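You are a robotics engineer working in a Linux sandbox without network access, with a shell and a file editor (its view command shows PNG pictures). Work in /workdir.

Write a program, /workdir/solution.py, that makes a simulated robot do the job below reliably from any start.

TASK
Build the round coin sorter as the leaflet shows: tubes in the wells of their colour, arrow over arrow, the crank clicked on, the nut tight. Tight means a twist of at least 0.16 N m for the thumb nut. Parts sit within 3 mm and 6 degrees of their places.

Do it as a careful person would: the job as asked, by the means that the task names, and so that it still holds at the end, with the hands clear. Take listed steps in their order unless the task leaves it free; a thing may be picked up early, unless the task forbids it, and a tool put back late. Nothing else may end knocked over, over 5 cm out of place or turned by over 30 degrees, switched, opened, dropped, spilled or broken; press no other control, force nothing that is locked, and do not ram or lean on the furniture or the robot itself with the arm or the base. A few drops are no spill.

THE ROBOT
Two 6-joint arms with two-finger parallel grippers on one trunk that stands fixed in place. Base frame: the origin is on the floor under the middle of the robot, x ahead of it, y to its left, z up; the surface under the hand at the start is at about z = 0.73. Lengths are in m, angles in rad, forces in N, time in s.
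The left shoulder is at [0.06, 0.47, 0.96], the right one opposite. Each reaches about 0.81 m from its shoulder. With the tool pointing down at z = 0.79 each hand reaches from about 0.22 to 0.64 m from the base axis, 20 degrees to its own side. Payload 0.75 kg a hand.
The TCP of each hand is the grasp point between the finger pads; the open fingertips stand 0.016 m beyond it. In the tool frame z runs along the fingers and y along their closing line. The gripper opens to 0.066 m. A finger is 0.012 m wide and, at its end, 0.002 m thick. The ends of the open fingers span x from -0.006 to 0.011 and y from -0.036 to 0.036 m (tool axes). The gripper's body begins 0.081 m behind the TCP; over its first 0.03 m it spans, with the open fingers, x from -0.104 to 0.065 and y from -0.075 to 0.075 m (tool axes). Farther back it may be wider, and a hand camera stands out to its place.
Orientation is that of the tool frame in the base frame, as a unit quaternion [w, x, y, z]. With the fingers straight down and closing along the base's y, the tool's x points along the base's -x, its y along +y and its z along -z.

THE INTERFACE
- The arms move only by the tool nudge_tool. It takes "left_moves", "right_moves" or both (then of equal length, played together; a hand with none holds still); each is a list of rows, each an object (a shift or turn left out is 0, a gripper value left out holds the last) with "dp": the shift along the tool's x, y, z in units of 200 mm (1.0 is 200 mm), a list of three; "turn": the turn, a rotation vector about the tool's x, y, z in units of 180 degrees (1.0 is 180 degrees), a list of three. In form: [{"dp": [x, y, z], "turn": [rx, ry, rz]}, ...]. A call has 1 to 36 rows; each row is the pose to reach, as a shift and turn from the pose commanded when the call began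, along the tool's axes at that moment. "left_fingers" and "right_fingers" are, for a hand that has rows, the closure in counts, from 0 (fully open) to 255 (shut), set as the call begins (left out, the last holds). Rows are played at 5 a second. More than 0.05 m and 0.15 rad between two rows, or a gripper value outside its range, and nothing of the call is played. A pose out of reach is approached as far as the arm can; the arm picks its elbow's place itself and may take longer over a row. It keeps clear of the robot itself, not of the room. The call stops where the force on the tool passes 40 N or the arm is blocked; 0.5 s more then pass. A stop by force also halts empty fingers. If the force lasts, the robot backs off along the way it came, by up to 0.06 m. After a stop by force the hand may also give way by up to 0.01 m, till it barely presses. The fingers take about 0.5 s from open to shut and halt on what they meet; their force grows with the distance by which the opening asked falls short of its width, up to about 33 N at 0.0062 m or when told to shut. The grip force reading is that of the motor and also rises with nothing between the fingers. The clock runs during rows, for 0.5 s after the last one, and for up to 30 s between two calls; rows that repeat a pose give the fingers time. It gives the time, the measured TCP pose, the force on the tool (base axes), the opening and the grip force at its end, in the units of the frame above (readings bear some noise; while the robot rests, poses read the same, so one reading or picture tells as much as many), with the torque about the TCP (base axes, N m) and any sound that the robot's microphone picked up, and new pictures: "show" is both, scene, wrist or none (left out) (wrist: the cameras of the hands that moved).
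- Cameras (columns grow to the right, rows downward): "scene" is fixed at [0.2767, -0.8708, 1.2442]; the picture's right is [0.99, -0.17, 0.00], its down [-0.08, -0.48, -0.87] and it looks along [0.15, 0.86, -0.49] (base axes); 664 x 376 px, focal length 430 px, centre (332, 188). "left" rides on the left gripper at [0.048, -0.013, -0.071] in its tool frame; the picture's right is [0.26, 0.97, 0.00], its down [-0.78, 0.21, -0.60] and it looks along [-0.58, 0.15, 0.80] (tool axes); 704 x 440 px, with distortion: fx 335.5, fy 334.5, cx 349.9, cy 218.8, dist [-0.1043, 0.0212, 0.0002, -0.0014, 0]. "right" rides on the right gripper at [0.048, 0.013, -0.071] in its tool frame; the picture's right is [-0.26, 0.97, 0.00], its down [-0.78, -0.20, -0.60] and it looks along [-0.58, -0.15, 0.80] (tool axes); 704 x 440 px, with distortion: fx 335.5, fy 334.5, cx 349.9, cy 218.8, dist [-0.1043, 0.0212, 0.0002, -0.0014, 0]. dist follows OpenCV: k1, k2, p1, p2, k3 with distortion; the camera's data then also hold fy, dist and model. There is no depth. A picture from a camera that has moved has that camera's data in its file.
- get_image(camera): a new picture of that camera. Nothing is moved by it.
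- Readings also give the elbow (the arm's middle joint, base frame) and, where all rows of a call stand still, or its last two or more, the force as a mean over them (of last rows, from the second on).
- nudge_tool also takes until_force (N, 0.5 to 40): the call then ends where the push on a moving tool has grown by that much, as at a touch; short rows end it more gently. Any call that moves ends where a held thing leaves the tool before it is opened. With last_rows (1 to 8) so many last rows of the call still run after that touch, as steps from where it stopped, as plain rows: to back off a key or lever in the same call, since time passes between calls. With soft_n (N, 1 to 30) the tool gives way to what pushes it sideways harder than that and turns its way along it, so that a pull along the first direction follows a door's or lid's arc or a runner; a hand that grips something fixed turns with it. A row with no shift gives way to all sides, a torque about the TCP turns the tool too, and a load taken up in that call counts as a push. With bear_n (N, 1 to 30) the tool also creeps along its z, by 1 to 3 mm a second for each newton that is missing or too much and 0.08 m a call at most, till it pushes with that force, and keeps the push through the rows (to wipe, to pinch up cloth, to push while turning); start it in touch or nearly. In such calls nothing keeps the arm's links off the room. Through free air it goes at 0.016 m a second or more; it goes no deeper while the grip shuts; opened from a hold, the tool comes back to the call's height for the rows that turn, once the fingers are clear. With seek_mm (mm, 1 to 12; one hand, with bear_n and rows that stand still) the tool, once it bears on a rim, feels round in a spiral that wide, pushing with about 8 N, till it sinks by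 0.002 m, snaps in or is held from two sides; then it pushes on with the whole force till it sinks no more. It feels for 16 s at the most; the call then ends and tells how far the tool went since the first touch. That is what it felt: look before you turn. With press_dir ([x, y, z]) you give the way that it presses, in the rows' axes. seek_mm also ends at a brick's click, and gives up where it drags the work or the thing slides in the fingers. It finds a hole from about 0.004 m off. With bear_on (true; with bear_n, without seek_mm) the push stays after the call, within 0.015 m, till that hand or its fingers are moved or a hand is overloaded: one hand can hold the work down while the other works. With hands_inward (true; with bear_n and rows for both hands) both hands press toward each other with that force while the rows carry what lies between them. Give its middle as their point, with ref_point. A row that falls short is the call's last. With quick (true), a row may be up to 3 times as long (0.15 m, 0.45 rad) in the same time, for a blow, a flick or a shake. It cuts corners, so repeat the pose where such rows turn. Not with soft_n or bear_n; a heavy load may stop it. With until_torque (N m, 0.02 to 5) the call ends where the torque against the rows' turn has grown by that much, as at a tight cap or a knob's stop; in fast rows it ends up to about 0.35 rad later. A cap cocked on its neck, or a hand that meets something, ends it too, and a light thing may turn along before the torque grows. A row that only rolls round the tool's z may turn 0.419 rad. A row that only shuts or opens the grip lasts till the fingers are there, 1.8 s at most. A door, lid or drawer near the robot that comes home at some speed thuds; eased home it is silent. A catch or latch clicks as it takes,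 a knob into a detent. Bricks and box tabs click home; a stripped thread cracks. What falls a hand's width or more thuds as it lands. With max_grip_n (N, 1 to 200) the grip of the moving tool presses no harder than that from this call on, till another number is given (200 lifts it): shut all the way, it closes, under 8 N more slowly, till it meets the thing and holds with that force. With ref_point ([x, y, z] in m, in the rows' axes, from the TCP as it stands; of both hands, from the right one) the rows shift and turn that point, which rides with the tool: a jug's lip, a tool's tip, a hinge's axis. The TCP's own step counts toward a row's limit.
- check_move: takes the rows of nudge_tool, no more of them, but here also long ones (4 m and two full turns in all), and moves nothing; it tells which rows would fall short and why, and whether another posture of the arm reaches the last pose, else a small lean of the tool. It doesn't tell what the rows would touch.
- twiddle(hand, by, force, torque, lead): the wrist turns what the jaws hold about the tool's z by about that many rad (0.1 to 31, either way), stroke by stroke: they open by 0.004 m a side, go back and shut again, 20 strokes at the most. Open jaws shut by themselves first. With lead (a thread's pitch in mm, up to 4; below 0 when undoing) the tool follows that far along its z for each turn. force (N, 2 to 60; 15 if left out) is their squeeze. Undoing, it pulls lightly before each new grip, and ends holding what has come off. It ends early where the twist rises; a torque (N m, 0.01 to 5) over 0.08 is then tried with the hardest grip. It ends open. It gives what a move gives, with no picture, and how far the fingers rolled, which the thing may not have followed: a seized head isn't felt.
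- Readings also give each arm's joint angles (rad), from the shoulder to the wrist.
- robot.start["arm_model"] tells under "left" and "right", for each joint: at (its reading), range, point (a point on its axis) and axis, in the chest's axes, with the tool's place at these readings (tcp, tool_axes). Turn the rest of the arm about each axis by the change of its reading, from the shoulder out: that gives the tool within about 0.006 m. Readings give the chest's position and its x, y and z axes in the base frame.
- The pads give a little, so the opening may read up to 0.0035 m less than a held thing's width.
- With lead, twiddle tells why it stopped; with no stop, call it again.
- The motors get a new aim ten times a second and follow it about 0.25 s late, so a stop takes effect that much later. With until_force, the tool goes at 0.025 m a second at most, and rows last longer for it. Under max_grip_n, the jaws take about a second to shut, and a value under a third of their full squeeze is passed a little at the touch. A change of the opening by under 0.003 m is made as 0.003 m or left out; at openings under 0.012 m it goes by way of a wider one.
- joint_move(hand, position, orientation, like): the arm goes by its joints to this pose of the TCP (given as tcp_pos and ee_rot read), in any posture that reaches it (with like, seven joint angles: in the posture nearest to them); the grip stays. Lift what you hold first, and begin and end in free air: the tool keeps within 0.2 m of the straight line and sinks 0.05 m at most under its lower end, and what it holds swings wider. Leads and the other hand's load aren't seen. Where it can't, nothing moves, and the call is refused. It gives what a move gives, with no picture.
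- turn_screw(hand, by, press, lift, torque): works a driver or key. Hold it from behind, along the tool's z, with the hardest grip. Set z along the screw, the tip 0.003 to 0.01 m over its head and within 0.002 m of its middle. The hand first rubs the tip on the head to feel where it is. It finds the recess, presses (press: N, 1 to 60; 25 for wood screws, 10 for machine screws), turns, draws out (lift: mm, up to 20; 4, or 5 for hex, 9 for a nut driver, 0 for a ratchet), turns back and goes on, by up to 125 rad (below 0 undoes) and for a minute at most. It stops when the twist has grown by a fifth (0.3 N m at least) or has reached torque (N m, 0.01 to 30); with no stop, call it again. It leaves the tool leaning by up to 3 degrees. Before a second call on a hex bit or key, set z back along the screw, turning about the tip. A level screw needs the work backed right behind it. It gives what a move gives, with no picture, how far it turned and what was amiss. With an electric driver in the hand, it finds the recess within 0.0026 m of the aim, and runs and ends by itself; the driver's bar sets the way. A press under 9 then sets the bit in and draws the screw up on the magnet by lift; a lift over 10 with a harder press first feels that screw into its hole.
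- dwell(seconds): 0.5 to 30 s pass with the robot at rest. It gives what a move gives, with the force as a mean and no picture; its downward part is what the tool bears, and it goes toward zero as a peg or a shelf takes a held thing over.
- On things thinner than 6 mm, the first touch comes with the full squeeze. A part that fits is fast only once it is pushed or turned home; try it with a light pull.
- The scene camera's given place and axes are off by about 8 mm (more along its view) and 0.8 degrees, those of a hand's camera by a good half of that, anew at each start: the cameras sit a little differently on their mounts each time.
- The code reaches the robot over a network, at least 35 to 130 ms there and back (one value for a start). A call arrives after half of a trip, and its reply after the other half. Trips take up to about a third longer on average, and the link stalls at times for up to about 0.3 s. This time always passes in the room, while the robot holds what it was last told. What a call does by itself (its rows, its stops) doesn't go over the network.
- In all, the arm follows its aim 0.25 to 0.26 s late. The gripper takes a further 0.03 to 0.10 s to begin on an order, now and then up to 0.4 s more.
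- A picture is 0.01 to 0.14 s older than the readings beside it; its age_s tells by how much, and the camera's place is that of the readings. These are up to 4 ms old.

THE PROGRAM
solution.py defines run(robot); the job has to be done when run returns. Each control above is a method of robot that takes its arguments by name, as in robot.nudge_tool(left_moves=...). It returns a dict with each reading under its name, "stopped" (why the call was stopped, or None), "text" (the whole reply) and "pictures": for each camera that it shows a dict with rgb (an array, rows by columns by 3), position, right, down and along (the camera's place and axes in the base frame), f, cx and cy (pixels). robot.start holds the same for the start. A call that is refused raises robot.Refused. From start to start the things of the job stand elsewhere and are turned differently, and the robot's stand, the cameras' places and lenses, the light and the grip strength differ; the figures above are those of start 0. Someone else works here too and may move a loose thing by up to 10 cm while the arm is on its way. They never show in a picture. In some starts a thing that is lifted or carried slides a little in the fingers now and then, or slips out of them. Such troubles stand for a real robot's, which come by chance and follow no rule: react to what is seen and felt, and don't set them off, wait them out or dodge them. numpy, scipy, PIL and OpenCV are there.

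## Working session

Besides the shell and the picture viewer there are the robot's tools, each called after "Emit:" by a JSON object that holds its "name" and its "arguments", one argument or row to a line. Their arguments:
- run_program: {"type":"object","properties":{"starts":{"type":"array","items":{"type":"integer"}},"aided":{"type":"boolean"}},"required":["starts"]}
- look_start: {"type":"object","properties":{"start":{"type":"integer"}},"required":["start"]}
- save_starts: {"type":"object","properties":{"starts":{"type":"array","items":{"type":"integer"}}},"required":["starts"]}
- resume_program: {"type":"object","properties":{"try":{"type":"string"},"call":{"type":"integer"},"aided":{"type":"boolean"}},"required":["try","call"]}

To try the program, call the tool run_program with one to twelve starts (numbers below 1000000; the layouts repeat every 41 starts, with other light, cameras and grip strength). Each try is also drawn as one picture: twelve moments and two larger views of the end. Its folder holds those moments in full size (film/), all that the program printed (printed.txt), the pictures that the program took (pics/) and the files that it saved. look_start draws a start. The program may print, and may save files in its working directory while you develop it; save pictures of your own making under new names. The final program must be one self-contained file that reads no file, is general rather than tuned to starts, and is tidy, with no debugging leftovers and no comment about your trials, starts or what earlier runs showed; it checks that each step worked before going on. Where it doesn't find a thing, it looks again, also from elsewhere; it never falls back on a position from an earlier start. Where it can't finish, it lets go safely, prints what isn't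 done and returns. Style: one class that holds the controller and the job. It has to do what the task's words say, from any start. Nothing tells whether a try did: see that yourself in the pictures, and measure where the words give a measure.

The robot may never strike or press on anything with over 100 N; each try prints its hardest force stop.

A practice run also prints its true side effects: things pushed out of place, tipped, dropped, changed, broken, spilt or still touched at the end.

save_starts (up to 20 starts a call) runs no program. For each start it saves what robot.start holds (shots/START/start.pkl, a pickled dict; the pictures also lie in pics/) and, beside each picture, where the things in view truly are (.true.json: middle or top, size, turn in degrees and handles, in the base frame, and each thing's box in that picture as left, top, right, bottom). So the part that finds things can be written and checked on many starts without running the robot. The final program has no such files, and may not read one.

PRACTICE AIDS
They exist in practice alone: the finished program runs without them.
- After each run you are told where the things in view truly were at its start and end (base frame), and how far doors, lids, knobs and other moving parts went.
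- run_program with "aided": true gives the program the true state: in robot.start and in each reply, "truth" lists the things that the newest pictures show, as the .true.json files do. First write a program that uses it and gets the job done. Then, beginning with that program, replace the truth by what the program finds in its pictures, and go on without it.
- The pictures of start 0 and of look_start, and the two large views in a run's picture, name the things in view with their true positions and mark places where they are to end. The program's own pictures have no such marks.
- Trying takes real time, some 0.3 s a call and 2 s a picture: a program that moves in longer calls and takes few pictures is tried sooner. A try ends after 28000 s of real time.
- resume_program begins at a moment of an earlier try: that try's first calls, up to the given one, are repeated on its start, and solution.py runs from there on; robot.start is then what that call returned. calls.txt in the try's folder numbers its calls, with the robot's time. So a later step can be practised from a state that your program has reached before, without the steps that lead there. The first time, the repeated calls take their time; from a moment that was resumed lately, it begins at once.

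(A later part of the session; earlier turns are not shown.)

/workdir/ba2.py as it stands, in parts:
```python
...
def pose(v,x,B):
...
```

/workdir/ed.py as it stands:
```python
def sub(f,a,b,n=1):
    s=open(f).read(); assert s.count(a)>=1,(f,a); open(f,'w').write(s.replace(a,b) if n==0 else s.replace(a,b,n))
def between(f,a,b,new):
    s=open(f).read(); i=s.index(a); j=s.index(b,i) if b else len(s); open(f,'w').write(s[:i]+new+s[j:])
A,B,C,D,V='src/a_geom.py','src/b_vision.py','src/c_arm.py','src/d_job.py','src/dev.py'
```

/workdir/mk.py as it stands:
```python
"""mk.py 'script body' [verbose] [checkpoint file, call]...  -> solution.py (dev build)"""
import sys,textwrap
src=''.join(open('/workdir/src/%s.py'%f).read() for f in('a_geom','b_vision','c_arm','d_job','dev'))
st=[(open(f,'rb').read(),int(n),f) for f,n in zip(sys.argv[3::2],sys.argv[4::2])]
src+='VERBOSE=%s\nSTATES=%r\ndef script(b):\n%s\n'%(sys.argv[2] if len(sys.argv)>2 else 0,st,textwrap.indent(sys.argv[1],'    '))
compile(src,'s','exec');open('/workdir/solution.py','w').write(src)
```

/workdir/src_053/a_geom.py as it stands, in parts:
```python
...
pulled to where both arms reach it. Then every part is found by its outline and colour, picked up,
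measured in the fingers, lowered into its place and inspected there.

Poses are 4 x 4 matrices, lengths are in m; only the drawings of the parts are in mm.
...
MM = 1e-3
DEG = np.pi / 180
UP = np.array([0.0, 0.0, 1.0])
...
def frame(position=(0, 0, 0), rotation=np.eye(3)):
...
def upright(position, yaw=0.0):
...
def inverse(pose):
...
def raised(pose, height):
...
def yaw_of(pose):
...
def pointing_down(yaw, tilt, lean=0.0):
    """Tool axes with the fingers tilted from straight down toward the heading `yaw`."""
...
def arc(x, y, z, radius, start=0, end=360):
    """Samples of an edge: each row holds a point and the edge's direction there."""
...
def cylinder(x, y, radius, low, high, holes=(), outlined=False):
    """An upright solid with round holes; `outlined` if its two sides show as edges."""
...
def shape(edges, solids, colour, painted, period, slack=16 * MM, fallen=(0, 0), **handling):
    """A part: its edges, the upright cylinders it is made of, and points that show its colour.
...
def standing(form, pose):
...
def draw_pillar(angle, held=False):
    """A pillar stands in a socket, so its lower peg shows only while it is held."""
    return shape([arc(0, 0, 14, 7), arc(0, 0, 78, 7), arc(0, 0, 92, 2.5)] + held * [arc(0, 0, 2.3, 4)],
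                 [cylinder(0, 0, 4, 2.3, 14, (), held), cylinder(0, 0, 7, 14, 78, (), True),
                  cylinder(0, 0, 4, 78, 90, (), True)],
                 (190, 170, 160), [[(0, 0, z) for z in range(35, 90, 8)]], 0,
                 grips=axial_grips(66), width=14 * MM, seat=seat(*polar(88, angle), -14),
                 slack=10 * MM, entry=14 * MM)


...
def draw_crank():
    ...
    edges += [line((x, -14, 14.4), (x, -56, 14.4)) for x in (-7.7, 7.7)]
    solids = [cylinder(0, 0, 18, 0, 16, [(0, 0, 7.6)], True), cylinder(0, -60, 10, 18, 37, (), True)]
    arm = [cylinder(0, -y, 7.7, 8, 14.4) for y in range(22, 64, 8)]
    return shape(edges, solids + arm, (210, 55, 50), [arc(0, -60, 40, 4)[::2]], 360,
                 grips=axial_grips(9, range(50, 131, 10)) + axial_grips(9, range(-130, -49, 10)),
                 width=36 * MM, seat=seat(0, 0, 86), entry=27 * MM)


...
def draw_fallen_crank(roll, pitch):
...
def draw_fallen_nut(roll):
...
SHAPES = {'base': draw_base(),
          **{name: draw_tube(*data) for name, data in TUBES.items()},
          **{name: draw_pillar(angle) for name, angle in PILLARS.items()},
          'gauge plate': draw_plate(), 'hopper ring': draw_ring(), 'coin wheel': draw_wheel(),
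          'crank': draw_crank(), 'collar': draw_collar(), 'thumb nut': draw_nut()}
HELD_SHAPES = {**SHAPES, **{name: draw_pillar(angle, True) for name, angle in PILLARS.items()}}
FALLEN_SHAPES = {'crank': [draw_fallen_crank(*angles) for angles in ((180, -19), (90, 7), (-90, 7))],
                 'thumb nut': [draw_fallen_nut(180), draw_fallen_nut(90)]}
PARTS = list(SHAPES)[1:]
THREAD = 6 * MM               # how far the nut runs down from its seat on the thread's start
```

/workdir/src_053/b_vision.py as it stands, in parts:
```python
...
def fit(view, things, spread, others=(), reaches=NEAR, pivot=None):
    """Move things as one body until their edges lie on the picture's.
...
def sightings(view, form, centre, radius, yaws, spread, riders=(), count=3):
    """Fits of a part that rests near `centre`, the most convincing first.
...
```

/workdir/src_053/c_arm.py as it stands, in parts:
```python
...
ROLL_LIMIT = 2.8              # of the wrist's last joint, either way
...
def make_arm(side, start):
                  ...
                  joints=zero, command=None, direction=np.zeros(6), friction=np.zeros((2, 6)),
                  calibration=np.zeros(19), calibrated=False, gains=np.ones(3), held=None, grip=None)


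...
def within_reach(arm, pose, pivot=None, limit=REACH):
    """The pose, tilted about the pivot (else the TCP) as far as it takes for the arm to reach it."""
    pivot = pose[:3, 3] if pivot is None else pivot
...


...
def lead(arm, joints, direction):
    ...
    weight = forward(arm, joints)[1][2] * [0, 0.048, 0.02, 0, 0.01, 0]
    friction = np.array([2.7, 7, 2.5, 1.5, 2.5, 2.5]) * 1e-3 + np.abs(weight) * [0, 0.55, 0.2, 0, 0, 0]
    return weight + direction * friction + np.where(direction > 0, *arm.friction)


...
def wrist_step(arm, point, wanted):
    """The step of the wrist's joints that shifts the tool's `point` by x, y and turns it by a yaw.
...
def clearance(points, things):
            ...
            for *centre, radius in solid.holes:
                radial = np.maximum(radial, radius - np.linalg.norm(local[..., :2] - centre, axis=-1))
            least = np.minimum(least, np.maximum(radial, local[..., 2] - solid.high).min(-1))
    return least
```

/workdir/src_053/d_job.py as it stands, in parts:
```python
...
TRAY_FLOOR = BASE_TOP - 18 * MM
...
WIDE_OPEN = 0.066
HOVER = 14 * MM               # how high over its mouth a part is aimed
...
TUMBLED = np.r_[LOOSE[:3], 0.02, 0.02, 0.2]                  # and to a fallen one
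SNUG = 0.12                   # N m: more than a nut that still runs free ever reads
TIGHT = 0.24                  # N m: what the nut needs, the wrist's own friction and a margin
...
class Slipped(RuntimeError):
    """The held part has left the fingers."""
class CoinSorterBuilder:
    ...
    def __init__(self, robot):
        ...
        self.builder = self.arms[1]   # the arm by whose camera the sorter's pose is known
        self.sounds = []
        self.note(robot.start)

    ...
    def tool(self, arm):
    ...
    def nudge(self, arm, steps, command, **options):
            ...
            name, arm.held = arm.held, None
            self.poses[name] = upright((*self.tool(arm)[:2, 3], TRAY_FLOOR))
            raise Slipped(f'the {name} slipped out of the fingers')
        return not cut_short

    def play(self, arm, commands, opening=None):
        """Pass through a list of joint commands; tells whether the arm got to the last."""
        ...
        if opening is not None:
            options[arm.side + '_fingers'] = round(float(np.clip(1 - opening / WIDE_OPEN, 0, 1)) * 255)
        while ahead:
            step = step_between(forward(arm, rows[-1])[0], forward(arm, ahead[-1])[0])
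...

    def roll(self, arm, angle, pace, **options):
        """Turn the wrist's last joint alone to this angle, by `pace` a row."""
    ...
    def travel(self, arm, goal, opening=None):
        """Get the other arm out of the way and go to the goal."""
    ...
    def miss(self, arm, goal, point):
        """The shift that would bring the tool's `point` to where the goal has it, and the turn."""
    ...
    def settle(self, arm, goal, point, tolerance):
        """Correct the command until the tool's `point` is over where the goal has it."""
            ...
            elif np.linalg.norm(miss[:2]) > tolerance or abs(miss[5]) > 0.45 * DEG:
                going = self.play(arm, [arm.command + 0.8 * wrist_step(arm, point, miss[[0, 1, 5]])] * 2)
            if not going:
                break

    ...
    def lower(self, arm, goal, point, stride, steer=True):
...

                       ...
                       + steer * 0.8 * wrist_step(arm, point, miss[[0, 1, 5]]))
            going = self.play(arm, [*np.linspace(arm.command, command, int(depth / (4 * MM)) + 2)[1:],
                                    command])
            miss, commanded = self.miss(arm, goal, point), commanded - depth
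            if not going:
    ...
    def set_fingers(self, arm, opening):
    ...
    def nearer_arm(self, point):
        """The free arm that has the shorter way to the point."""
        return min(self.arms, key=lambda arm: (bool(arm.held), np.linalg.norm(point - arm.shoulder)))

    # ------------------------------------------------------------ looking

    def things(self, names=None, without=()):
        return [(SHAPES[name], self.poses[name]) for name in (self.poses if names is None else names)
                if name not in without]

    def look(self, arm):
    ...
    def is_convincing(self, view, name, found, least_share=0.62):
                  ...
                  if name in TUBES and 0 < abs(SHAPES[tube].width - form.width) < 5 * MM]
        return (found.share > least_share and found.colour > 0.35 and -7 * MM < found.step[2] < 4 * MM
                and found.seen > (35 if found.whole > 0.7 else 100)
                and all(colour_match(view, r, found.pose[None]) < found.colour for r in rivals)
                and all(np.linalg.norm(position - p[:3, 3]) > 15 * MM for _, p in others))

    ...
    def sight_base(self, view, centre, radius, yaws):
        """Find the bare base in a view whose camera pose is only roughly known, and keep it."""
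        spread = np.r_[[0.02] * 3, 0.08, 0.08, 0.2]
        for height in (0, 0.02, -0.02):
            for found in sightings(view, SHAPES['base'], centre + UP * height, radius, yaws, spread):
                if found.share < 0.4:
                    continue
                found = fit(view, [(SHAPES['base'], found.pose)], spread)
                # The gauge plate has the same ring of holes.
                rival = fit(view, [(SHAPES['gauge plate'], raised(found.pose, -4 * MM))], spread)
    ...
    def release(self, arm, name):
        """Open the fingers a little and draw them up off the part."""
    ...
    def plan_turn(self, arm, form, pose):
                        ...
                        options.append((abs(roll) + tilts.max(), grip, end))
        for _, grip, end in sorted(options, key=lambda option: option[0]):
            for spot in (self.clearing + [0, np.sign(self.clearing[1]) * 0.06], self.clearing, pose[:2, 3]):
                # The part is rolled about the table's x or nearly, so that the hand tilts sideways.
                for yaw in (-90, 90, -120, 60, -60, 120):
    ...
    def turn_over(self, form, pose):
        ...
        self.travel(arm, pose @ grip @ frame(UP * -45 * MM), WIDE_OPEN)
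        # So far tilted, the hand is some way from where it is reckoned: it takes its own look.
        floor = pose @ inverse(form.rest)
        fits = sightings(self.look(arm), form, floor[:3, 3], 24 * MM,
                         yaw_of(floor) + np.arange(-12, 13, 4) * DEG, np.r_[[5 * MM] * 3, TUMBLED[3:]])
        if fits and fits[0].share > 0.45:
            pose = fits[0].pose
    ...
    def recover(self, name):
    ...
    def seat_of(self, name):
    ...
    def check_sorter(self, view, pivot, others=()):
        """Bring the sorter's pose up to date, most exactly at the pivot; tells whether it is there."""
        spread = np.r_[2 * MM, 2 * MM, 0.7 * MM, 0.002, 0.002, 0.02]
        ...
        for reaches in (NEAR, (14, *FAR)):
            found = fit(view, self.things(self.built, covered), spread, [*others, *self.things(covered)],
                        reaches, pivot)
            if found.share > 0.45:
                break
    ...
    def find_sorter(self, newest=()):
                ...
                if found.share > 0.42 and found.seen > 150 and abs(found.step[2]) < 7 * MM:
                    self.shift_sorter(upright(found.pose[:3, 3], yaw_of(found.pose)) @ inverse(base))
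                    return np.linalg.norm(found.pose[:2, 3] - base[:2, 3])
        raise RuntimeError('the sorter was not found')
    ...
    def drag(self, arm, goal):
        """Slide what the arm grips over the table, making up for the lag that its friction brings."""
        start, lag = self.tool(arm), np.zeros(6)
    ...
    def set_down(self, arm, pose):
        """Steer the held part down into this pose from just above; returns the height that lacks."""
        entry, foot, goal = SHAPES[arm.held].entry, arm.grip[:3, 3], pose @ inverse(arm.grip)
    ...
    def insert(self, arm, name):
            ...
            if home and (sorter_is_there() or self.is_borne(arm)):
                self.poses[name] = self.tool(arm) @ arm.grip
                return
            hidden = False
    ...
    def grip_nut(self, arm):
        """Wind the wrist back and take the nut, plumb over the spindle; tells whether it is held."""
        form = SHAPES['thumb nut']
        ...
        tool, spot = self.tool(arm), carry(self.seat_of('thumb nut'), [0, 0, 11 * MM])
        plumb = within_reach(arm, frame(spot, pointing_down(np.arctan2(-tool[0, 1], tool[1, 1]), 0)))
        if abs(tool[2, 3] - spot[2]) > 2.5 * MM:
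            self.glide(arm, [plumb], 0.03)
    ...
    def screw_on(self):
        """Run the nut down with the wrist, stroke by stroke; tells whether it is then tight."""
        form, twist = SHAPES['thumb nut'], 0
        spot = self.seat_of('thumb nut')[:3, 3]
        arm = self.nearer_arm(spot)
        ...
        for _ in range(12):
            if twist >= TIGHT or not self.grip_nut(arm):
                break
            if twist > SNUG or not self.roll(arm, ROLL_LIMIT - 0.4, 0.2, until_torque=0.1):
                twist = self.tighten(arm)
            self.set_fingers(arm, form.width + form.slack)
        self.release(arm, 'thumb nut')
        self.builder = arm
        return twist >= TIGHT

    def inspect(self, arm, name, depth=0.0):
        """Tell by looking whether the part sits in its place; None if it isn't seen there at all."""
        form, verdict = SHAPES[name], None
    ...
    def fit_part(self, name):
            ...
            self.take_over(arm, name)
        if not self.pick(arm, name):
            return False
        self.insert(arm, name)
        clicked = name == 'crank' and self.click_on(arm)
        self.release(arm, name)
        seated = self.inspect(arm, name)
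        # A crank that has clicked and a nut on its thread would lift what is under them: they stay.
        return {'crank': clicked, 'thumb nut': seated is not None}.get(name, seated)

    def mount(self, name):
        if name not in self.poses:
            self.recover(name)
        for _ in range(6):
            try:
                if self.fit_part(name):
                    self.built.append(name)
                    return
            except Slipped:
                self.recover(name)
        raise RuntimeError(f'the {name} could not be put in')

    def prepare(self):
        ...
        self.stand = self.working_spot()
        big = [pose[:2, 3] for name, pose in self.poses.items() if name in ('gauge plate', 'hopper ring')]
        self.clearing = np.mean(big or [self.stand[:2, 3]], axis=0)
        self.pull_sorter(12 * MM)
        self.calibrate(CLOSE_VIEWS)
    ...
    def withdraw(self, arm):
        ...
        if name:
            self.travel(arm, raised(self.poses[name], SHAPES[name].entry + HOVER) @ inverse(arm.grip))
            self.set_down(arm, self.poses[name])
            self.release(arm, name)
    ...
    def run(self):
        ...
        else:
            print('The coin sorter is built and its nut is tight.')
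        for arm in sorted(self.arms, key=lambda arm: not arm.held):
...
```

```bash
cd /workdir && grep -h "recognise" runs/05[01]*/log.txt | grep -v "crank\|thumb nut\|collar" | cut -c1-150 | head -20; cat > e1.py <<'E'
from ed import *
sub(A,"""    return shape([arc(0, 0, 14, 7), arc(0, 0, 78, 7), arc(0, 0, 92, 2.5)] + held * [arc(0, 0, 2.3, 4)],
                 [cylinder(0, 0, 4, 2.3, 14, (), held), cylinder(0, 0, 7, 14, 78, (), True),
                  cylinder(0, 0, 4, 78, 90, (), True)],
                 (190, 170, 160), [[(0, 0, z) for z in range(35, 90, 8)]], 0,
""","""    edges = [arc(0, 0, 14, 7), arc(0, 0, 78, 7), arc(0, 0, 92, 2.5)] + held * [arc(0, 0, 2.3, 4)]
    solids = [cylinder(0, 0, 4, 2.3, 14, (), held), cylinder(0, 0, 7, 14, 78, (), True),
              cylinder(0, 0, 4, 78, 90, (), True)]
    return shape(edges, solids, (190, 170, 160), [[(0, 0, z) for z in range(35, 90, 8)]], 0,
""")
sub(A,"""    solids = [cylinder(0, 0, 18, 0, 16, [(0, 0, 7.6)], True), cylinder(0, -60, 10, 18, 37, (), True)]
    arm = [cylinder(0, -y, 7.7, 8, 14.4) for y in range(22, 64, 8)]
    return shape(edges, solids + arm, (210""","""    solids = [cylinder(0, 0, 18, 0, 16, [(0, 0, 7.6)], True),
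              cylinder(0, -60, 10, 18, 37, (), True)]
    solids += [cylinder(0, -y, 7.7, 8, 14.4) for y in range(22, 64, 8)]
    return shape(edges, solids, (210""")
sub(A,"""FALLEN_SHAPES = {'crank': [draw_fallen_crank(*angles) for angles in ((180, -19), (90, 7), (-90, 7))],
                 'thumb nut': [draw_fallen_nut(180), draw_fallen_nut(90)]}""","""FALLEN_SHAPES = {
    'crank': [draw_fallen_crank(180, -19), draw_fallen_crank(90, 7), draw_fallen_crank(-90, 7)],
    'thumb nut': [draw_fallen_nut(180), draw_fallen_nut(90)]}""")
sub(C,"""                  calibration=np.zeros(19), calibrated=False, gains=np.ones(3), held=None, grip=None)""",
"""                  calibration=np.zeros(19), calibrated=False, gains=np.ones(3),
                  held=None, grip=None)""")
sub(C,"The pose, tilted about the pivot (else the TCP) as far as it takes for the arm to reach it.","The pose, tilted about the pivot (else the TCP) until the arm can reach it.")
sub(C,"""    friction = np.array([2.7, 7, 2.5, 1.5, 2.5, 2.5]) * 1e-3 + np.abs(weight) * [0, 0.55, 0.2, 0, 0, 0]
""","""    friction = np.array([2.7, 7, 2.5, 1.5, 2.5, 2.5]) * 1e-3
    friction += np.abs(weight) * [0, 0.55, 0.2, 0, 0, 0]
""")
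sub(C,"""                radial = np.maximum(radial, radius - np.linalg.norm(local[..., :2] - centre, axis=-1))
""","""                inside = radius - np.linalg.norm(local[..., :2] - centre, axis=-1)
                radial = np.maximum(radial, inside)
""")
sub(D,"""            options[arm.side + '_fingers'] = round(float(np.clip(1 - opening / WIDE_OPEN, 0, 1)) * 255)
""","""            options[arm.side + '_fingers'] = round(max(1 - opening / WIDE_OPEN, 0) * 255)
""")
sub(D,"""                going = self.play(arm, [arm.command + 0.8 * wrist_step(arm, point, miss[[0, 1, 5]])] * 2)
""","""                step = 0.8 * wrist_step(arm, point, miss[[0, 1, 5]])
                going = self.play(arm, [arm.command + step] * 2)
""")
sub(D,"""            going = self.play(arm, [*np.linspace(arm.command, command, int(depth / (4 * MM)) + 2)[1:],
                                    command])
""","""            ramp = np.linspace(arm.command, command, int(depth / (4 * MM)) + 2)[1:]
            going = self.play(arm, [*ramp, command])
""")
sub(D,"""        return min(self.arms, key=lambda arm: (bool(arm.held), np.linalg.norm(point - arm.shoulder)))
""","""        return min(self.arms,
                   key=lambda arm: (bool(arm.held), np.linalg.norm(point - arm.shoulder)))
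""")
sub(D,"""        return [(SHAPES[name], self.poses[name]) for name in (self.poses if names is None else names)
                if name not in without]
""","""        return [(SHAPES[name], self.poses[name])
                for name in (self.poses if names is None else names) if name not in without]
""")
sub(D,"""        return (found.share > least_share and found.colour > 0.35 and -7 * MM < found.step[2] < 4 * MM
                and found.seen > (35 if found.whole > 0.7 else 100)
""","""        return (found.share > least_share and found.colour > 0.35
                and -7 * MM < found.step[2] < 4 * MM
                and found.seen > (35 if found.whole > 0.7 else 100)
""")
sub(D,"""        spread = np.r_[[0.02] * 3, 0.08, 0.08, 0.2]
        for height in (0, 0.02, -0.02):
            for found in sightings(view, SHAPES['base'], centre + UP * height, radius, yaws, spread):
                if found.share < 0.4:
                    continue
                found = fit(view, [(SHAPES['base'], found.pose)], spread)
""","""        form, spread = SHAPES['base'], np.r_[[0.02] * 3, 0.08, 0.08, 0.2]
        for height in (0, 0.02, -0.02):
            for found in sightings(view, form, centre + UP * height, radius, yaws, spread):
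                if found.share < 0.4:
                    continue
                found = fit(view, [(form, found.pose)], spread)
""")
sub(D,"""            for spot in (self.clearing + [0, np.sign(self.clearing[1]) * 0.06], self.clearing, pose[:2, 3]):
""","""            for spot in (outward, self.clearing, pose[:2, 3]):
""")
sub(D,"""        for _, grip, end in sorted(options, key=lambda option: option[0]):
""","""        outward = self.clearing + [0, 0.06 * np.sign(self.clearing[1])]
        for _, grip, end in sorted(options, key=lambda option: option[0]):
""")
sub(D,"""        # So far tilted, the hand is some way from where it is reckoned: it takes its own look.
        floor = pose @ inverse(form.rest)
        fits = sightings(self.look(arm), form, floor[:3, 3], 24 * MM,
                         yaw_of(floor) + np.arange(-12, 13, 4) * DEG, np.r_[[5 * MM] * 3, TUMBLED[3:]])
""","""        # The arm's errors change with its posture, so the tilted hand takes its own look.
        floor, spread = pose @ inverse(form.rest), np.r_[[5 * MM] * 3, TUMBLED[3:]]
        yaws = yaw_of(floor) + np.arange(-12, 13, 4) * DEG
        fits = sightings(self.look(arm), form, floor[:3, 3], 24 * MM, yaws, spread)
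""")
sub(D,"Bring the sorter's pose up to date, most exactly at the pivot; tells whether it is there.","Update the sorter's pose, most exactly at the pivot; tells whether it is there.")
sub(D,"""            found = fit(view, self.things(self.built, covered), spread, [*others, *self.things(covered)],
                        reaches, pivot)
""","""            found = fit(view, self.things(self.built, covered), spread,
                        [*others, *self.things(covered)], reaches, pivot)
""")
sub(D,"""                    self.shift_sorter(upright(found.pose[:3, 3], yaw_of(found.pose)) @ inverse(base))
""","""                    self.shift_sorter(standing(SHAPES['base'], found.pose) @ inverse(base))
""")
sub(D,"Slide what the arm grips over the table, making up for the lag that its friction brings.","Slide what the arm grips over the table, making up for the lag that friction brings.")
sub(D,"Steer the held part down into this pose from just above; returns the height that lacks.","Steer the held part down into this pose from above; returns the height that lacks.")
sub(D,"Wind the wrist back and take the nut, plumb over the spindle; tells whether it is held.","Wind the wrist back and take the nut, plumb over it; tells whether it is held.")
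sub(D,"""        plumb = within_reach(arm, frame(spot, pointing_down(np.arctan2(-tool[0, 1], tool[1, 1]), 0)))
""","""        yaw = np.arctan2(-tool[0, 1], tool[1, 1])
        plumb = within_reach(arm, frame(spot, pointing_down(yaw, 0)))
""")
sub(D,"Tell by looking whether the part sits in its place; None if it isn't seen there at all.","Tell by looking whether the part sits in its place; None if it isn't there at all.")
sub(D,"""        big = [pose[:2, 3] for name, pose in self.poses.items() if name in ('gauge plate', 'hopper ring')]
        self.clearing = np.mean(big or [self.stand[:2, 3]], axis=0)
""","""        big = [self.poses[name] for name in ('gauge plate', 'hopper ring') if name in self.poses]
        self.clearing = np.mean(big or [self.stand], axis=0)[:2, 3]
""")
sub(D,"""            self.travel(arm, raised(self.poses[name], SHAPES[name].entry + HOVER) @ inverse(arm.grip))
""","""            above = raised(self.poses[name], SHAPES[name].entry + HOVER)
            self.travel(arm, above @ inverse(arm.grip))
""")
sub(D,"""        self.sounds = []
""","""        self.twist = 0.0         # what the nut was last turned with
        self.sounds = []
""")
sub(D,"        form, twist = SHAPES['thumb nut'], 0\n        spot =","        form, self.twist = SHAPES['thumb nut'], 0.0\n        spot =")
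sub(D,"""            if twist >= TIGHT or not self.grip_nut(arm):
                break
            if twist > SNUG or not self.roll(arm, ROLL_LIMIT - 0.4, 0.2, until_torque=0.1):
                twist = self.tighten(arm)
""","""            if self.twist >= TIGHT or not self.grip_nut(arm):
                break
            if self.twist > SNUG or not self.roll(arm, ROLL_LIMIT - 0.4, 0.2, until_torque=0.1):
                self.twist = self.tighten(arm)
""")
sub(D,"        return twist >= TIGHT\n","        return self.twist >= TIGHT\n")
sub(D,"print('The coin sorter is built and its nut is tight.')","print(f'The coin sorter is built, and its nut is tight at {self.twist:.2f} N m.')")
sub(A,"""measured in the fingers, lowered into its place and inspected there.
""","""measured in the fingers, lowered into its place and inspected there. A part that goes missing is
searched for, and a crank or nut that has fallen over is stood up again.
""")
E
python3 e1.py; cat src/a_geom.py src/b_vision.py src/c_arm.py src/d_job.py > final.py; awk 'length>100' final.py; python3 -c "import ast;ast.parse(open('final.py').read())"; sed -n '/^BASE_TOP/,/def note/p' final.py; sed -n '/def is_convincing/,/# ---.*calibration/p;/# ---.*lost parts/,/the sorter.s stand/p' final.py
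```

```text
[395 691]   recognise gauge plate ('gauge plate', 'n890 s0.95 d[ 0.9 -1.5 -1.8] r[-0.1 -0.  -1.5]', '[ 535.6 -268.5  732.2] y-1.5 l0.1', array([-1.5, 
BASE_TOP = 0.752              # defines the height of the program's own frame
TRAY_FLOOR = BASE_TOP - 18 * MM
PAD = np.array([1.5, 0, 10]) * MM          # the middle of a grip, in tool axes
WIDE_OPEN = 0.066
HOVER = 14 * MM               # how high over its mouth a part is aimed
PLUMB_REACH = 0.562           # how far out from the shoulder the hand can stand plumb on the nut
LOOSE = np.r_[5 * MM, 5 * MM, 1.5 * MM, 0.003, 0.003, 0.2]   # the play of a fit to a standing thing
TUMBLED = np.r_[LOOSE[:3], 0.02, 0.02, 0.2]                  # and to a fallen one
SNUG = 0.12                   # N m: more than a nut that still runs free ever reads
TIGHT = 0.24                  # N m: what the nut needs, the wrist's own friction and a margin

# The hand's swing from its natural heading, its tilt and lean (degrees), the camera's distance.
FIRST_VIEWS = ((50, 0, 0, 0.24), (0, 28, 0, 0.22), (-50, 0, 0, 0.24), (0, 0, 0, 0.21))
CLOSE_VIEWS = ((15, 8, 18, 0.19), (70, 0, 0, 0.17), (0, 32, 0, 0.16), (-70, 0, 0, 0.17),
               (-15, 8, -18, 0.19))
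# Where to look for the base, and for parts (mirrored for the right arm).
BASE_AIMS = ((0.45, 0), (0.45, 0.13), (0.45, -0.13), (0.56, 0), (0.34, 0))
PART_AIMS = ((0.40, 0.26), (0.54, 0.26), (0.40, 0.42), (0.54, 0.42), (0.30, 0.34), (0.42, 0.12),
             (0.42, 0.56), (0.62, 0.34), (0.58, 0.12), (0.56, 0.56), (0.28, 0.14), (0.28, 0.52))


class Slipped(RuntimeError):
    """The held part has left the fingers."""


class CoinSorterBuilder:
    """Controls both arms and builds the sorter. A step that can't be done raises RuntimeError."""

    def __init__(self, robot):
        self.robot = robot
        self.arms = [make_arm(side, robot.start) for side in ('right', 'left')]
        self.poses = {}          # where each thing was last seen
        self.built = ['base']    # what belongs to the sorter so far
        self.base_views = []     # what the arms are calibrated from
        self.base_moves = set()  # the numbers of the views that show the base in a new place
        self.stand = None        # where the sorter is to stand
        self.clearing = None     # a spot on a tray that is free once the big parts are in
        self.builder = self.arms[1]   # the arm by whose camera the sorter's pose is known
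        self.twist = 0.0         # what the nut was last turned with
        self.sounds = []
        self.note(robot.start)

    # ------------------------------------------------------------ moving

    def note(self, reading):
    def is_convincing(self, view, name, found, least_share=0.62):
        """Tell whether a fit shows the named part, loose on the table."""
        form, position = SHAPES[name], found.pose[:3, 3]
        # A pillar is the likeliest to be seen where there is none, so it crowds out only its kind.
        others = self.things(without=[name] if name in PILLARS else [name, *PILLARS])
        rivals = [Record(painted=form.painted, colour=SHAPES[tube].colour) for tube in TUBES
                  if name in TUBES and 0 < abs(SHAPES[tube].width - form.width) < 5 * MM]
        return (found.share > least_share and found.colour > 0.35
                and -7 * MM < found.step[2] < 4 * MM
                and found.seen > (35 if found.whole > 0.7 else 100)
                and all(colour_match(view, r, found.pose[None]) < found.colour for r in rivals)
                and all(np.linalg.norm(position - p[:3, 3]) > 15 * MM for _, p in others))

    def spot(self, view, name, centre, radius):
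        """The pose of the named loose part if it stands within `radius` of the centre."""
        form = SHAPES[name]
        yaws = np.arange(-30, 31, 5) * DEG + (yaw_of(self.poses[name]) if name in self.poses else 0)
        for found in sightings(view, form, centre, radius, yaws, LOOSE,
                               count=6 if name in PILLARS else 3):
            if self.is_convincing(view, name, found):
                return standing(form, found.pose)
        return None

    def recognise(self, view, name, centre, radius):
        """The best fit of the named part near the centre, however it is turned or has fallen."""
        fits = []
        for form in [SHAPES[name], *FALLEN_SHAPES.get(name, ())]:
            yaws = np.arange(-0.5, 0.5, 7.5 * DEG / max(form.period, 1)) * form.period
            spread = LOOSE if form is SHAPES[name] else TUMBLED
            for found in sightings(view, form, centre, radius, yaws, spread, count=6):
                # A nut on its side shows few edges, and wood has nearly its colour.
                least = 0.95 - contrast(view, form, found) if name == 'thumb nut' else 0.62
                if (self.is_convincing(view, name, found, least)
                        and clearance(found.pose[None, :3, 3], self.things(self.built)) > 0):
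                    fits.append(Record(form=form, **vars(found)))
        return max(fits, key=merit, default=None)

    def confirm(self, name, form, pose):
        """Recognise the part anew, from nearly across its axis: that shows best how it lies."""
        middle = carry(pose, form.edges[:, :3].mean(0))
        arm = self.nearer_arm(middle)
        across = wrap(np.arctan2(pose[1, 2], pose[0, 2]) + 70 * DEG - heading(arm, middle), np.pi)
        view = self.look_at(arm, middle, 0.26, across / DEG if abs(pose[2, 2]) < 0.5 else 0)
        return self.recognise(view, name, np.r_[pose[:2, 3], TRAY_FLOOR], 27 * MM)

    def survey(self, arm, names):
        """Look over the arm's side of the table until the named parts are found."""
        for x, y in PART_AIMS:
            if all(name in self.poses for name in names):
                return
            aim = np.array([x, y * np.sign(arm.shoulder[1]), TRAY_FLOOR])
            view = self.look_at(arm, aim, 0.33)
            for name in names:
                if name not in self.poses:
                    pose = self.spot(view, name, aim, 0.21)
                    if pose is not None:
                        self.poses[name] = pose

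    def search(self, name, last):
        """Look for a missing part: first near where it was, then all over the table, twice."""
        aims = [(x, y * side) for x, y in PART_AIMS for side in (-1, 1)]
        for swing in (0, 60):
            for aim in [last, *sorted(aims, key=lambda aim: np.linalg.norm(aim - last))]:
                aim = np.r_[aim, TRAY_FLOOR]
                view = self.look_at(self.nearer_arm(aim), aim, 0.3, swing)
                found = self.recognise(view, name, aim, 0.13)
                if found and name in FALLEN_SHAPES:
                    found = self.confirm(name, found.form, found.pose)
                if found:
                    return found
        raise RuntimeError(f'the {name} was not found')

    # ------------------------------------------------------------ calibration
    # ------------------------------------------------------------ lost parts

    def has_room(self, arm, tool, opening):
        """Tell whether the hand can be at this pose, however tilted, without touching anything."""
        local = np.vstack([hand_points(opening), REAR_POINTS])
        points, behind = carry(tool, local), 6 * MM - local[:, 2]
        if ((points[:, 2] - TRAY_FLOOR < np.minimum(0.15 * behind, 13 * MM)).any()
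                or tool[0, 2] < -0.25 or stretch(arm, tool) > REACH
                or clearance(points, self.things()) < 3 * MM
                or clearance(points[behind > 50 * MM], self.things(self.built)) < 40 * MM):
            return False
        joints = solve_joints(arm, true_forward, tool, arm.joints)
        return abs(joints[3]) < 1.7 and 0.35 < joints[4] < 2 and abs(wrap(joints[5])) < ROLL_LIMIT

    def plan_turn(self, arm, form, pose):
        """A grip on a fallen part, and the most upright pose in which it can set the part down."""
        start = upright((*pose[:2, 3], TRAY_FLOOR)) @ on_floor(form.edges, pose[:3, :3])
        opening, options = form.width + 12 * MM, []
        for spin in np.arange(0, 2 * np.pi - 0.1, form.period):
            spun = upright((0, 0, 0), spin)
            grips = [spun @ frame(point, pointing_down(yaw, tilt * DEG)) @ frame(-PAD - UP * 2 * MM)
                     for point, yaw in form.grips for tilt in range(-180, 180, 4)]
            grips = [grip for grip in grips if self.has_room(arm, start @ grip, opening)]
            for roll in range(-180, 180, 4):
                end = on_floor(form.edges, turn([0, roll * DEG, 0])) @ inverse(spun)
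                for grip in grips:
                    tilts = np.arccos([-(at @ grip)[2, 2] for at in (start, end)])
                    if tilts[1] < 65 * DEG:
                        options.append((abs(roll) + tilts.max(), grip, end))
        outward = self.clearing + [0, 0.06 * np.sign(self.clearing[1])]
        for _, grip, end in sorted(options, key=lambda option: option[0]):
            for spot in (outward, self.clearing, pose[:2, 3]):
                # The part is rolled about the table's x or nearly, so that the hand tilts sideways.
                for yaw in (-90, 90, -120, 60, -60, 120):
                    goal = upright((*spot, TRAY_FLOOR), yaw * DEG) @ end
                    if (self.has_room(arm, goal @ grip, opening)
                            and clearance(carry(goal, form.edges[:, :3]), self.things()) > 15 * MM):
                        return grip, goal
        raise RuntimeError('a fallen part lies where the hand has no room')

    def turn_over(self, form, pose):
        """Roll a fallen part toward upright by tilting the hand; returns where it then lies."""
        arm = self.nearer_arm(pose[:3, 3])
        grip, goal = self.plan_turn(arm, form, pose)
        self.travel(arm, pose @ grip @ frame(UP * -45 * MM), WIDE_OPEN)
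        # The arm's errors change with its posture, so the tilted hand takes its own look.
        floor, spread = pose @ inverse(form.rest), np.r_[[5 * MM] * 3, TUMBLED[3:]]
        yaws = yaw_of(floor) + np.arange(-12, 13, 4) * DEG
        fits = sightings(self.look(arm), form, floor[:3, 3], 24 * MM, yaws, spread)
        if fits and fits[0].share > 0.45:
            pose = fits[0].pose
        if self.grasp(arm, form, pose, grip):
            pose, grip = goal, inverse(pose) @ self.tool(arm)
            self.glide(arm, [raised(self.tool(arm), 20 * MM)], 0.03, free=False)
            self.travel(arm, raised(goal @ grip, 25 * MM))
            self.lower(arm, raised(goal @ grip, -5 * MM), PAD, 6 * MM, steer=False)
            self.relax(arm)
        self.set_fingers(arm, form.width + form.slack)
        self.glide(arm, [self.tool(arm) @ frame(UP * -45 * MM)], 0.04)
        return pose

    def recover(self, name):
        """Find a missing part, and stand it up if it has fallen over."""
        pose = self.poses.pop(name, self.poses['base'])
        for _ in range(7):
            found = self.search(name, pose[:2, 3])
            if found.form is SHAPES[name]:
                self.poses[name] = standing(found.form, found.pose)
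                return
            pose = self.turn_over(found.form, found.pose)
        raise RuntimeError(f'the {name} has fallen over and could not be stood up')

    # ------------------------------------------------------------ the sorter's stand
```

```bash
cd /workdir && cat > e1.py <<'E'
from ed import *
sub(D,"            self.poses[name] = upright((*self.tool(arm)[:2, 3], TRAY_FLOOR))\n","            self.poses[name] = self.tool(arm) @ arm.grip\n")
sub(D,"""        if not self.pick(arm, name):
            return False
        self.insert(arm, name)
        clicked = name == 'crank' and self.click_on(arm)
        self.release(arm, name)
""","""        try:
            if not self.pick(arm, name):
                return False
            self.insert(arm, name)
            clicked = name == 'crank' and self.click_on(arm)
        except Slipped:
            if np.linalg.norm((self.poses[name] - self.seat_of(name))[:2, 3]) > 12 * MM:
                self.recover(name)
                return False
            # It was over its place, so it may have dropped in.
            self.poses[name], clicked = self.seat_of(name), False
        self.release(arm, name)
""")
sub(D,"""            try:
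                if self.fit_part(name):
                    self.built.append(name)
                    return
            except Slipped:
                self.recover(name)
""","""            if self.fit_part(name):
                self.built.append(name)
                return
""")
E
python3 e1.py; cat > x6.py <<'E'
clearing(b,.422,-.173)
name='thumb nut'
b.check('drop_'); b.recover(name); b.say('DONE', name, ps(b.poses[name]))
orig=b.set_down
def sd(arm,pose):
    b.set_down=orig; goal=pose@inverse(arm.grip)
    b.settle(arm, raised(goal, SHAPES[name].entry+8*MM), arm.grip[:3,3], 1*MM)
    arm.held=None; b.set_fingers(arm,.04); b.poses[name]=b.tool(arm)@arm.grip; b.say('LET GO'); raise Slipped('test')
b.set_down=sd
b.mount(name)
b.say('FINISHED', b.screw_on(), b.twist, b.inspect(b.builder,name,THREAD))
E
python3 mk.py "$(cat x6.py)" 1 runs/045_start98/ck_thumb_nut.pkl 543
```

```text
(no output)
```

Emit:
{"name": "resume_program", "arguments": {
  "try": "045_start98",
  "call": 543
}}

```text
start 98: the program crashed; ended at 1053 s after 64 calls; force stops 0; side effects: none; picture: runs/054_start98/film.png
truly, at the start (base frame, m): round coin sorter base middle [0.457, 0.122, 0.741], turned -87.0 degrees; five pence tube middle [0.4, 0.478, 0.771], turned -90.0 degrees; one penny tube middle [0.32, 0.544, 0.771], turned -90.0 degrees; twenty pence tube middle [0.4, 0.346, 0.771], turned -90.0 degrees; one pound tube middle [0.32, 0.412, 0.771], turned -90.0 degrees; ten pence tube middle [0.4, 0.544, 0.771], turned -90.0 degrees; two pence tube middle [0.32, 0.478, 0.771], turned -90.0 degrees; fifty pence tube middle [0.32, 0.346, 0.771], turned -90.0 degrees; two pound tube middle [0.4, 0.412, 0.771], turned -90.0 degrees; pillar middle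 [0.505, 0.4, 0.78], turned -90.0 degrees; pillar middle [0.57, 0.4, 0.78], turned -90.0 degrees; pillar middle [0.505, 0.34, 0.78], turned -90.0 degrees; pillar middle [0.57, 0.34, 0.78], turned -90.0 degrees; gauge plate middle [0.507, -0.117, 0.766], turned -88.0 degrees; hopper ring middle [0.336, -0.224, 0.746], turned -88.0 degrees; coin wheel middle [0.54, 0.507, 0.747], turned -90.0 degrees
truly, at the end (base frame, m): round coin sorter base middle [0.349, 0.081, 0.741], turned -90.0 degrees; twenty pence tube middle [0.371, 0.034, 0.773], turned -91.0 degrees; ten pence tube middle [0.399, 0.102, 0.773], turned -103.0 degrees; two pence tube middle [0.371, 0.13, 0.773], turned -93.0 degrees; fifty pence tube middle [0.331, 0.13, 0.773], turned -92.0 degrees; two pound tube middle [0.303, 0.102, 0.773], turned -91.0 degrees; pillar middle [0.413, 0.019, 0.784], turned -91.0 degrees; pillar middle [0.289, 0.019, 0.784], turned -94.0 degrees; pillar middle [0.413, 0.143, 0.784], turned -91.0 degrees; pillar middle [0.289, 0.143, 0.784], turned -91.0 degrees; gauge plate middle [0.344, 0.081, 0.848], turned -90.0 degrees; hopper ring middle [0.352, 0.081, 0.832], turned -90.0 degrees; coin wheel middle [0.352, 0.082, 0.833], turned -91.0 degrees; collar middle [0.352, 0.082, 0.859], turned -89.0 degrees; crank middle [0.351, 0.056, 0.859], turned -91.0 degrees; thumb nut middle [0.433, -0.23, 0.741], turned -134.0 degrees
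FAILED AttributeError("Can't get local object 'script.<locals>.sd'")
Traceback (most recent call last):
  File "solution.py", line 1725, in run
    pickle.dump(LOG, open('log.pkl', 'wb')); b.check('end'); builtins.print('real %.0f s' % (time.time() - t0), 'built', len(b.built))
                                             ~~~~~~~^^^^^^^
  File "solution.py", line 1624, in check
    pickle.dump(s.state(), open('ck_%s.pkl' % tag.replace(' ', '_'), 'wb')); s.say('== checkpoint', tag)
    ~~~~~~~~~~~^^^^^^^^^^^^^^^^^^^^^^^^^^^^^^^^^^^^^^^^^^^^^^^^^^^^^^^^^^^^
AttributeError: Can't get local object 'script.<locals>.sd'
```

```bash
cd /workdir && sed -n '/DONE/,$p' runs/054*/log.txt | grep -v "roll\|settle" | cut -c1-170
```

```text
[607 1053] DONE thumb nut [ 426.9 -232.8  734.3] y0.2 l0.0
Traceback (most recent call last):
  File "solution.py", line 1723, in run
    try: script(b)
         ~~~~~~^^^
  File "solution.py", line 1738, in script
    b.mount(name)
    ~~~~~~~^^^^^^
  File "solution.py", line 1697, in mount
    s.check(name); super().mount(name)
    ~~~~~~~^^^^^^
  File "solution.py", line 1624, in check
    pickle.dump(s.state(), open('ck_%s.pkl' % tag.replace(' ', '_'), 'wb')); s.say('== checkpoint', tag)
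    ~~~~~~~~~~~^^^^^^^^^^^^^^^^^^^^^^^^^^^^^^^^^^^^^^^^^^^^^^^^^^^^^^^^^^^^
AttributeError: Can't get local object 'script.<locals>.sd'
```

```bash
cd /workdir && cat > x6.py <<'E'
clearing(b,.422,-.173)
name='thumb nut'
b.check('drop_'); b.recover(name); b.say('DONE', name, ps(b.poses[name]))
def sd(b,arm,pose):
    del Dev.set_down; goal=pose@inverse(arm.grip)
    b.settle(arm, raised(goal, SHAPES[name].entry+8*MM), arm.grip[:3,3], 1*MM)
    arm.held=None; b.set_fingers(arm,.04); b.poses[name]=b.tool(arm)@arm.grip; b.say('LET GO'); raise Slipped('test')
Dev.set_down=sd
b.mount(name)
b.say('FINISHED', b.screw_on(), b.twist, b.inspect(b.builder,name,THREAD))
E
python3 mk.py "$(cat x6.py)" 1 runs/045_start98/ck_thumb_nut.pkl 543
```

```text
(no output)
```

Emit:
{"name": "resume_program", "arguments": {
  "try": "045_start98",
  "call": 543
}}

```text
start 98: the program ran to its end; ended at 1237 s after 139 calls; force stops 0; side effects: none; picture: runs/055_start98/film.png
truly, at the start (base frame, m): round coin sorter base middle [0.457, 0.122, 0.741], turned -87.0 degrees; five pence tube middle [0.4, 0.478, 0.771], turned -90.0 degrees; one penny tube middle [0.32, 0.544, 0.771], turned -90.0 degrees; twenty pence tube middle [0.4, 0.346, 0.771], turned -90.0 degrees; one pound tube middle [0.32, 0.412, 0.771], turned -90.0 degrees; ten pence tube middle [0.4, 0.544, 0.771], turned -90.0 degrees; two pence tube middle [0.32, 0.478, 0.771], turned -90.0 degrees; fifty pence tube middle [0.32, 0.346, 0.771], turned -90.0 degrees; two pound tube middle [0.4, 0.412, 0.771], turned -90.0 degrees; pillar middle [0.505, 0.4, 0.78], turned -90.0 degrees; pillar middle [0.57, 0.4, 0.78], turned -90.0 degrees; pillar middle [0.505, 0.34, 0.78], turned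 -90.0 degrees; pillar middle [0.57, 0.34, 0.78], turned -90.0 degrees; gauge plate middle [0.507, -0.117, 0.766], turned -88.0 degrees; hopper ring middle [0.336, -0.224, 0.746], turned -88.0 degrees; coin wheel middle [0.54, 0.507, 0.747], turned -90.0 degrees
truly, at the end (base frame, m): round coin sorter base middle [0.349, 0.081, 0.741], turned -90.0 degrees; five pence tube middle [0.303, 0.062, 0.773], turned -92.0 degrees; twenty pence tube middle [0.371, 0.034, 0.773], turned -91.0 degrees; one pound tube middle [0.399, 0.062, 0.773], turned -91.0 degrees; ten pence tube middle [0.399, 0.101, 0.773], turned -103.0 degrees; two pence tube middle [0.371, 0.13, 0.773], turned -93.0 degrees; fifty pence tube middle [0.331, 0.13, 0.773], turned -92.0 degrees; two pound tube middle [0.303, 0.102, 0.773], turned -91.0 degrees; pillar middle [0.414, 0.019, 0.784], turned -105.0 degrees; pillar middle [0.29, 0.02, 0.784], turned -97.0 degrees; pillar middle [0.413, 0.143, 0.784], turned -98.0 degrees; pillar middle [0.29, 0.144, 0.784], turned -100.0 degrees; gauge plate middle [0.343, 0.081, 0.848], turned -90.0 degrees; hopper ring middle [0.351, 0.081, 0.832], turned -90.0 degrees; coin wheel middle [0.351, 0.081, 0.833], turned -86.0 degrees; collar middle [0.351, 0.081, 0.859], turned -92.0 degrees
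real 402 s built 19
```

```bash
cd /workdir && sed -n '/DONE/,$p' runs/055*/log.txt | grep -v "roll\|settle" | cut -c1-170
```

```text
[599 1043] DONE thumb nut [ 426.6 -234.8  734.6] y3.6 l0.0
[599 1043] == checkpoint thumb nut
[599 1043]   plan thumb nut right yaw 75 tilt 16 stretch 0.398 0.577
[601 1048]   plan thumb nut right yaw 75 tilt 16 stretch 0.407 0.577
[606 1054]    lower (0.015,) [-0.2 -0.8 -1.1] [-0.4  0.2 -0.2] off [ 1.3 -5.7 -5.4  7.2 -4.8 -4.3] [-7.0, -2.5, 5.7] 0.0394
[607 1056]   grasp thumb nut True 26.9 27.4
   !! stopped 608 stopped in row 6 (right hand): the held thing left the tool; the commanded pose is now the measured one
[611 1064]   recognise thumb nut ('thumb nut', 'n87 s0.83 d[ 0.7 -0.8  0.6] r[ 0.  -0.   1.6]', '[ 425.7 -234.7  734.6] y14.1 l0.0', array([14.1, -0. , -0. ])) 2.2 s
[613 1068]   recognise thumb nut ('thumb nut', 'n86 s0.86 d[1.2 4.6 0.5] r[-0.  -0.  12.7]', '[ 425.3 -234.6  734.5] y9.5 l0.0', array([ 9.5, -0. , -0. ])) 0.6 s
[613 1068]   plan thumb nut right yaw 75 tilt 16 stretch 0.402 0.577
[615 1073]   plan thumb nut right yaw 75 tilt 16 stretch 0.406 0.577
[618 1078]    lower (0.015,) [0.5 0.3 0.1] [-0.2 -0.2 -0. ] off [ 0.3 -1.9 -7.8  4.1 -0.6 -2.4] [-3.1, -1.6, 5.1] 0.0394
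[619 1080]   grasp thumb nut True 26.9 27.4
[622 1086]   grip n60 s0.93 d[-1.  -0.   0.3] r[-0.2 -0.1  0.8]
[622 1086]   sorter n510 s0.72 d[ 0.1 -0.1 -0. ] r[0.1 0.1 0.1] 
[625 1090] LET GO
[629 1095]   sorter n905 s0.79 d[ 0.2  0.  -0.1] r[ 0.  -0.  -0.1] 
[629 1095] INSPECT thumb nut True [0.1 0.2 0.2] [0.  0.  0.8] real 148
[629 1095] == checkpoint screw
[632 1103]   sorter n919 s0.71 d[-0.7  0.1 -0. ] r[ 0.1 -0.   0. ] 
[636 1111]    grip_nut left True 25.2
[640 1124]    grip_nut left True 24.5
[645 1140]    grip_nut left True 26.2
[650 1155]    grip_nut left True 26.9
[655 1170]    grip_nut left True 26.9
[660 1187]    grip_nut left True 26.9
[665 1202]    grip_nut left True 26.2
[670 1219]    grip_nut left True 26.2
   !! stopped 671 stopped in row 9 (left hand): the torque grew by the amount asked; the commanded pose is now the measured one
[680 1232]   SCREW True
[682 1236]   sorter n949 s0.58 d[-0.4  0.2 -0.5] r[ 0.3 -0.2  0.2] 
[682 1236] INSPECT thumb nut True [ 0.1  0.6 -5.2] [ 0.2 -0.4  4.6] real 402
[682 1236] FINISHED True 0.3 True
[682 1236] == checkpoint end
```

```bash
cd /workdir && rm -rf src_056 && cp -r src src_056 && cat src/a_geom.py src/b_vision.py src/c_arm.py src/d_job.py > solution.py && cp solution.py final_056.py && awk 'length>100' solution.py; python3 -c "import runpy; print(runpy.run_path('solution.py')['run'])"; grep -n "open(\|pickle\|print(" solution.py
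```

```text
<function run at 0x7f281e81ea20>
1580:            print(f'Not done: {error}. Parts not in place: {", ".join(missing) or "none"}.')
1582:            print(f'The coin sorter is built, and its nut is tight at {self.twist:.2f} N m.')
1587:                print(f'The {arm.side} hand is not clear: {error}.')
```

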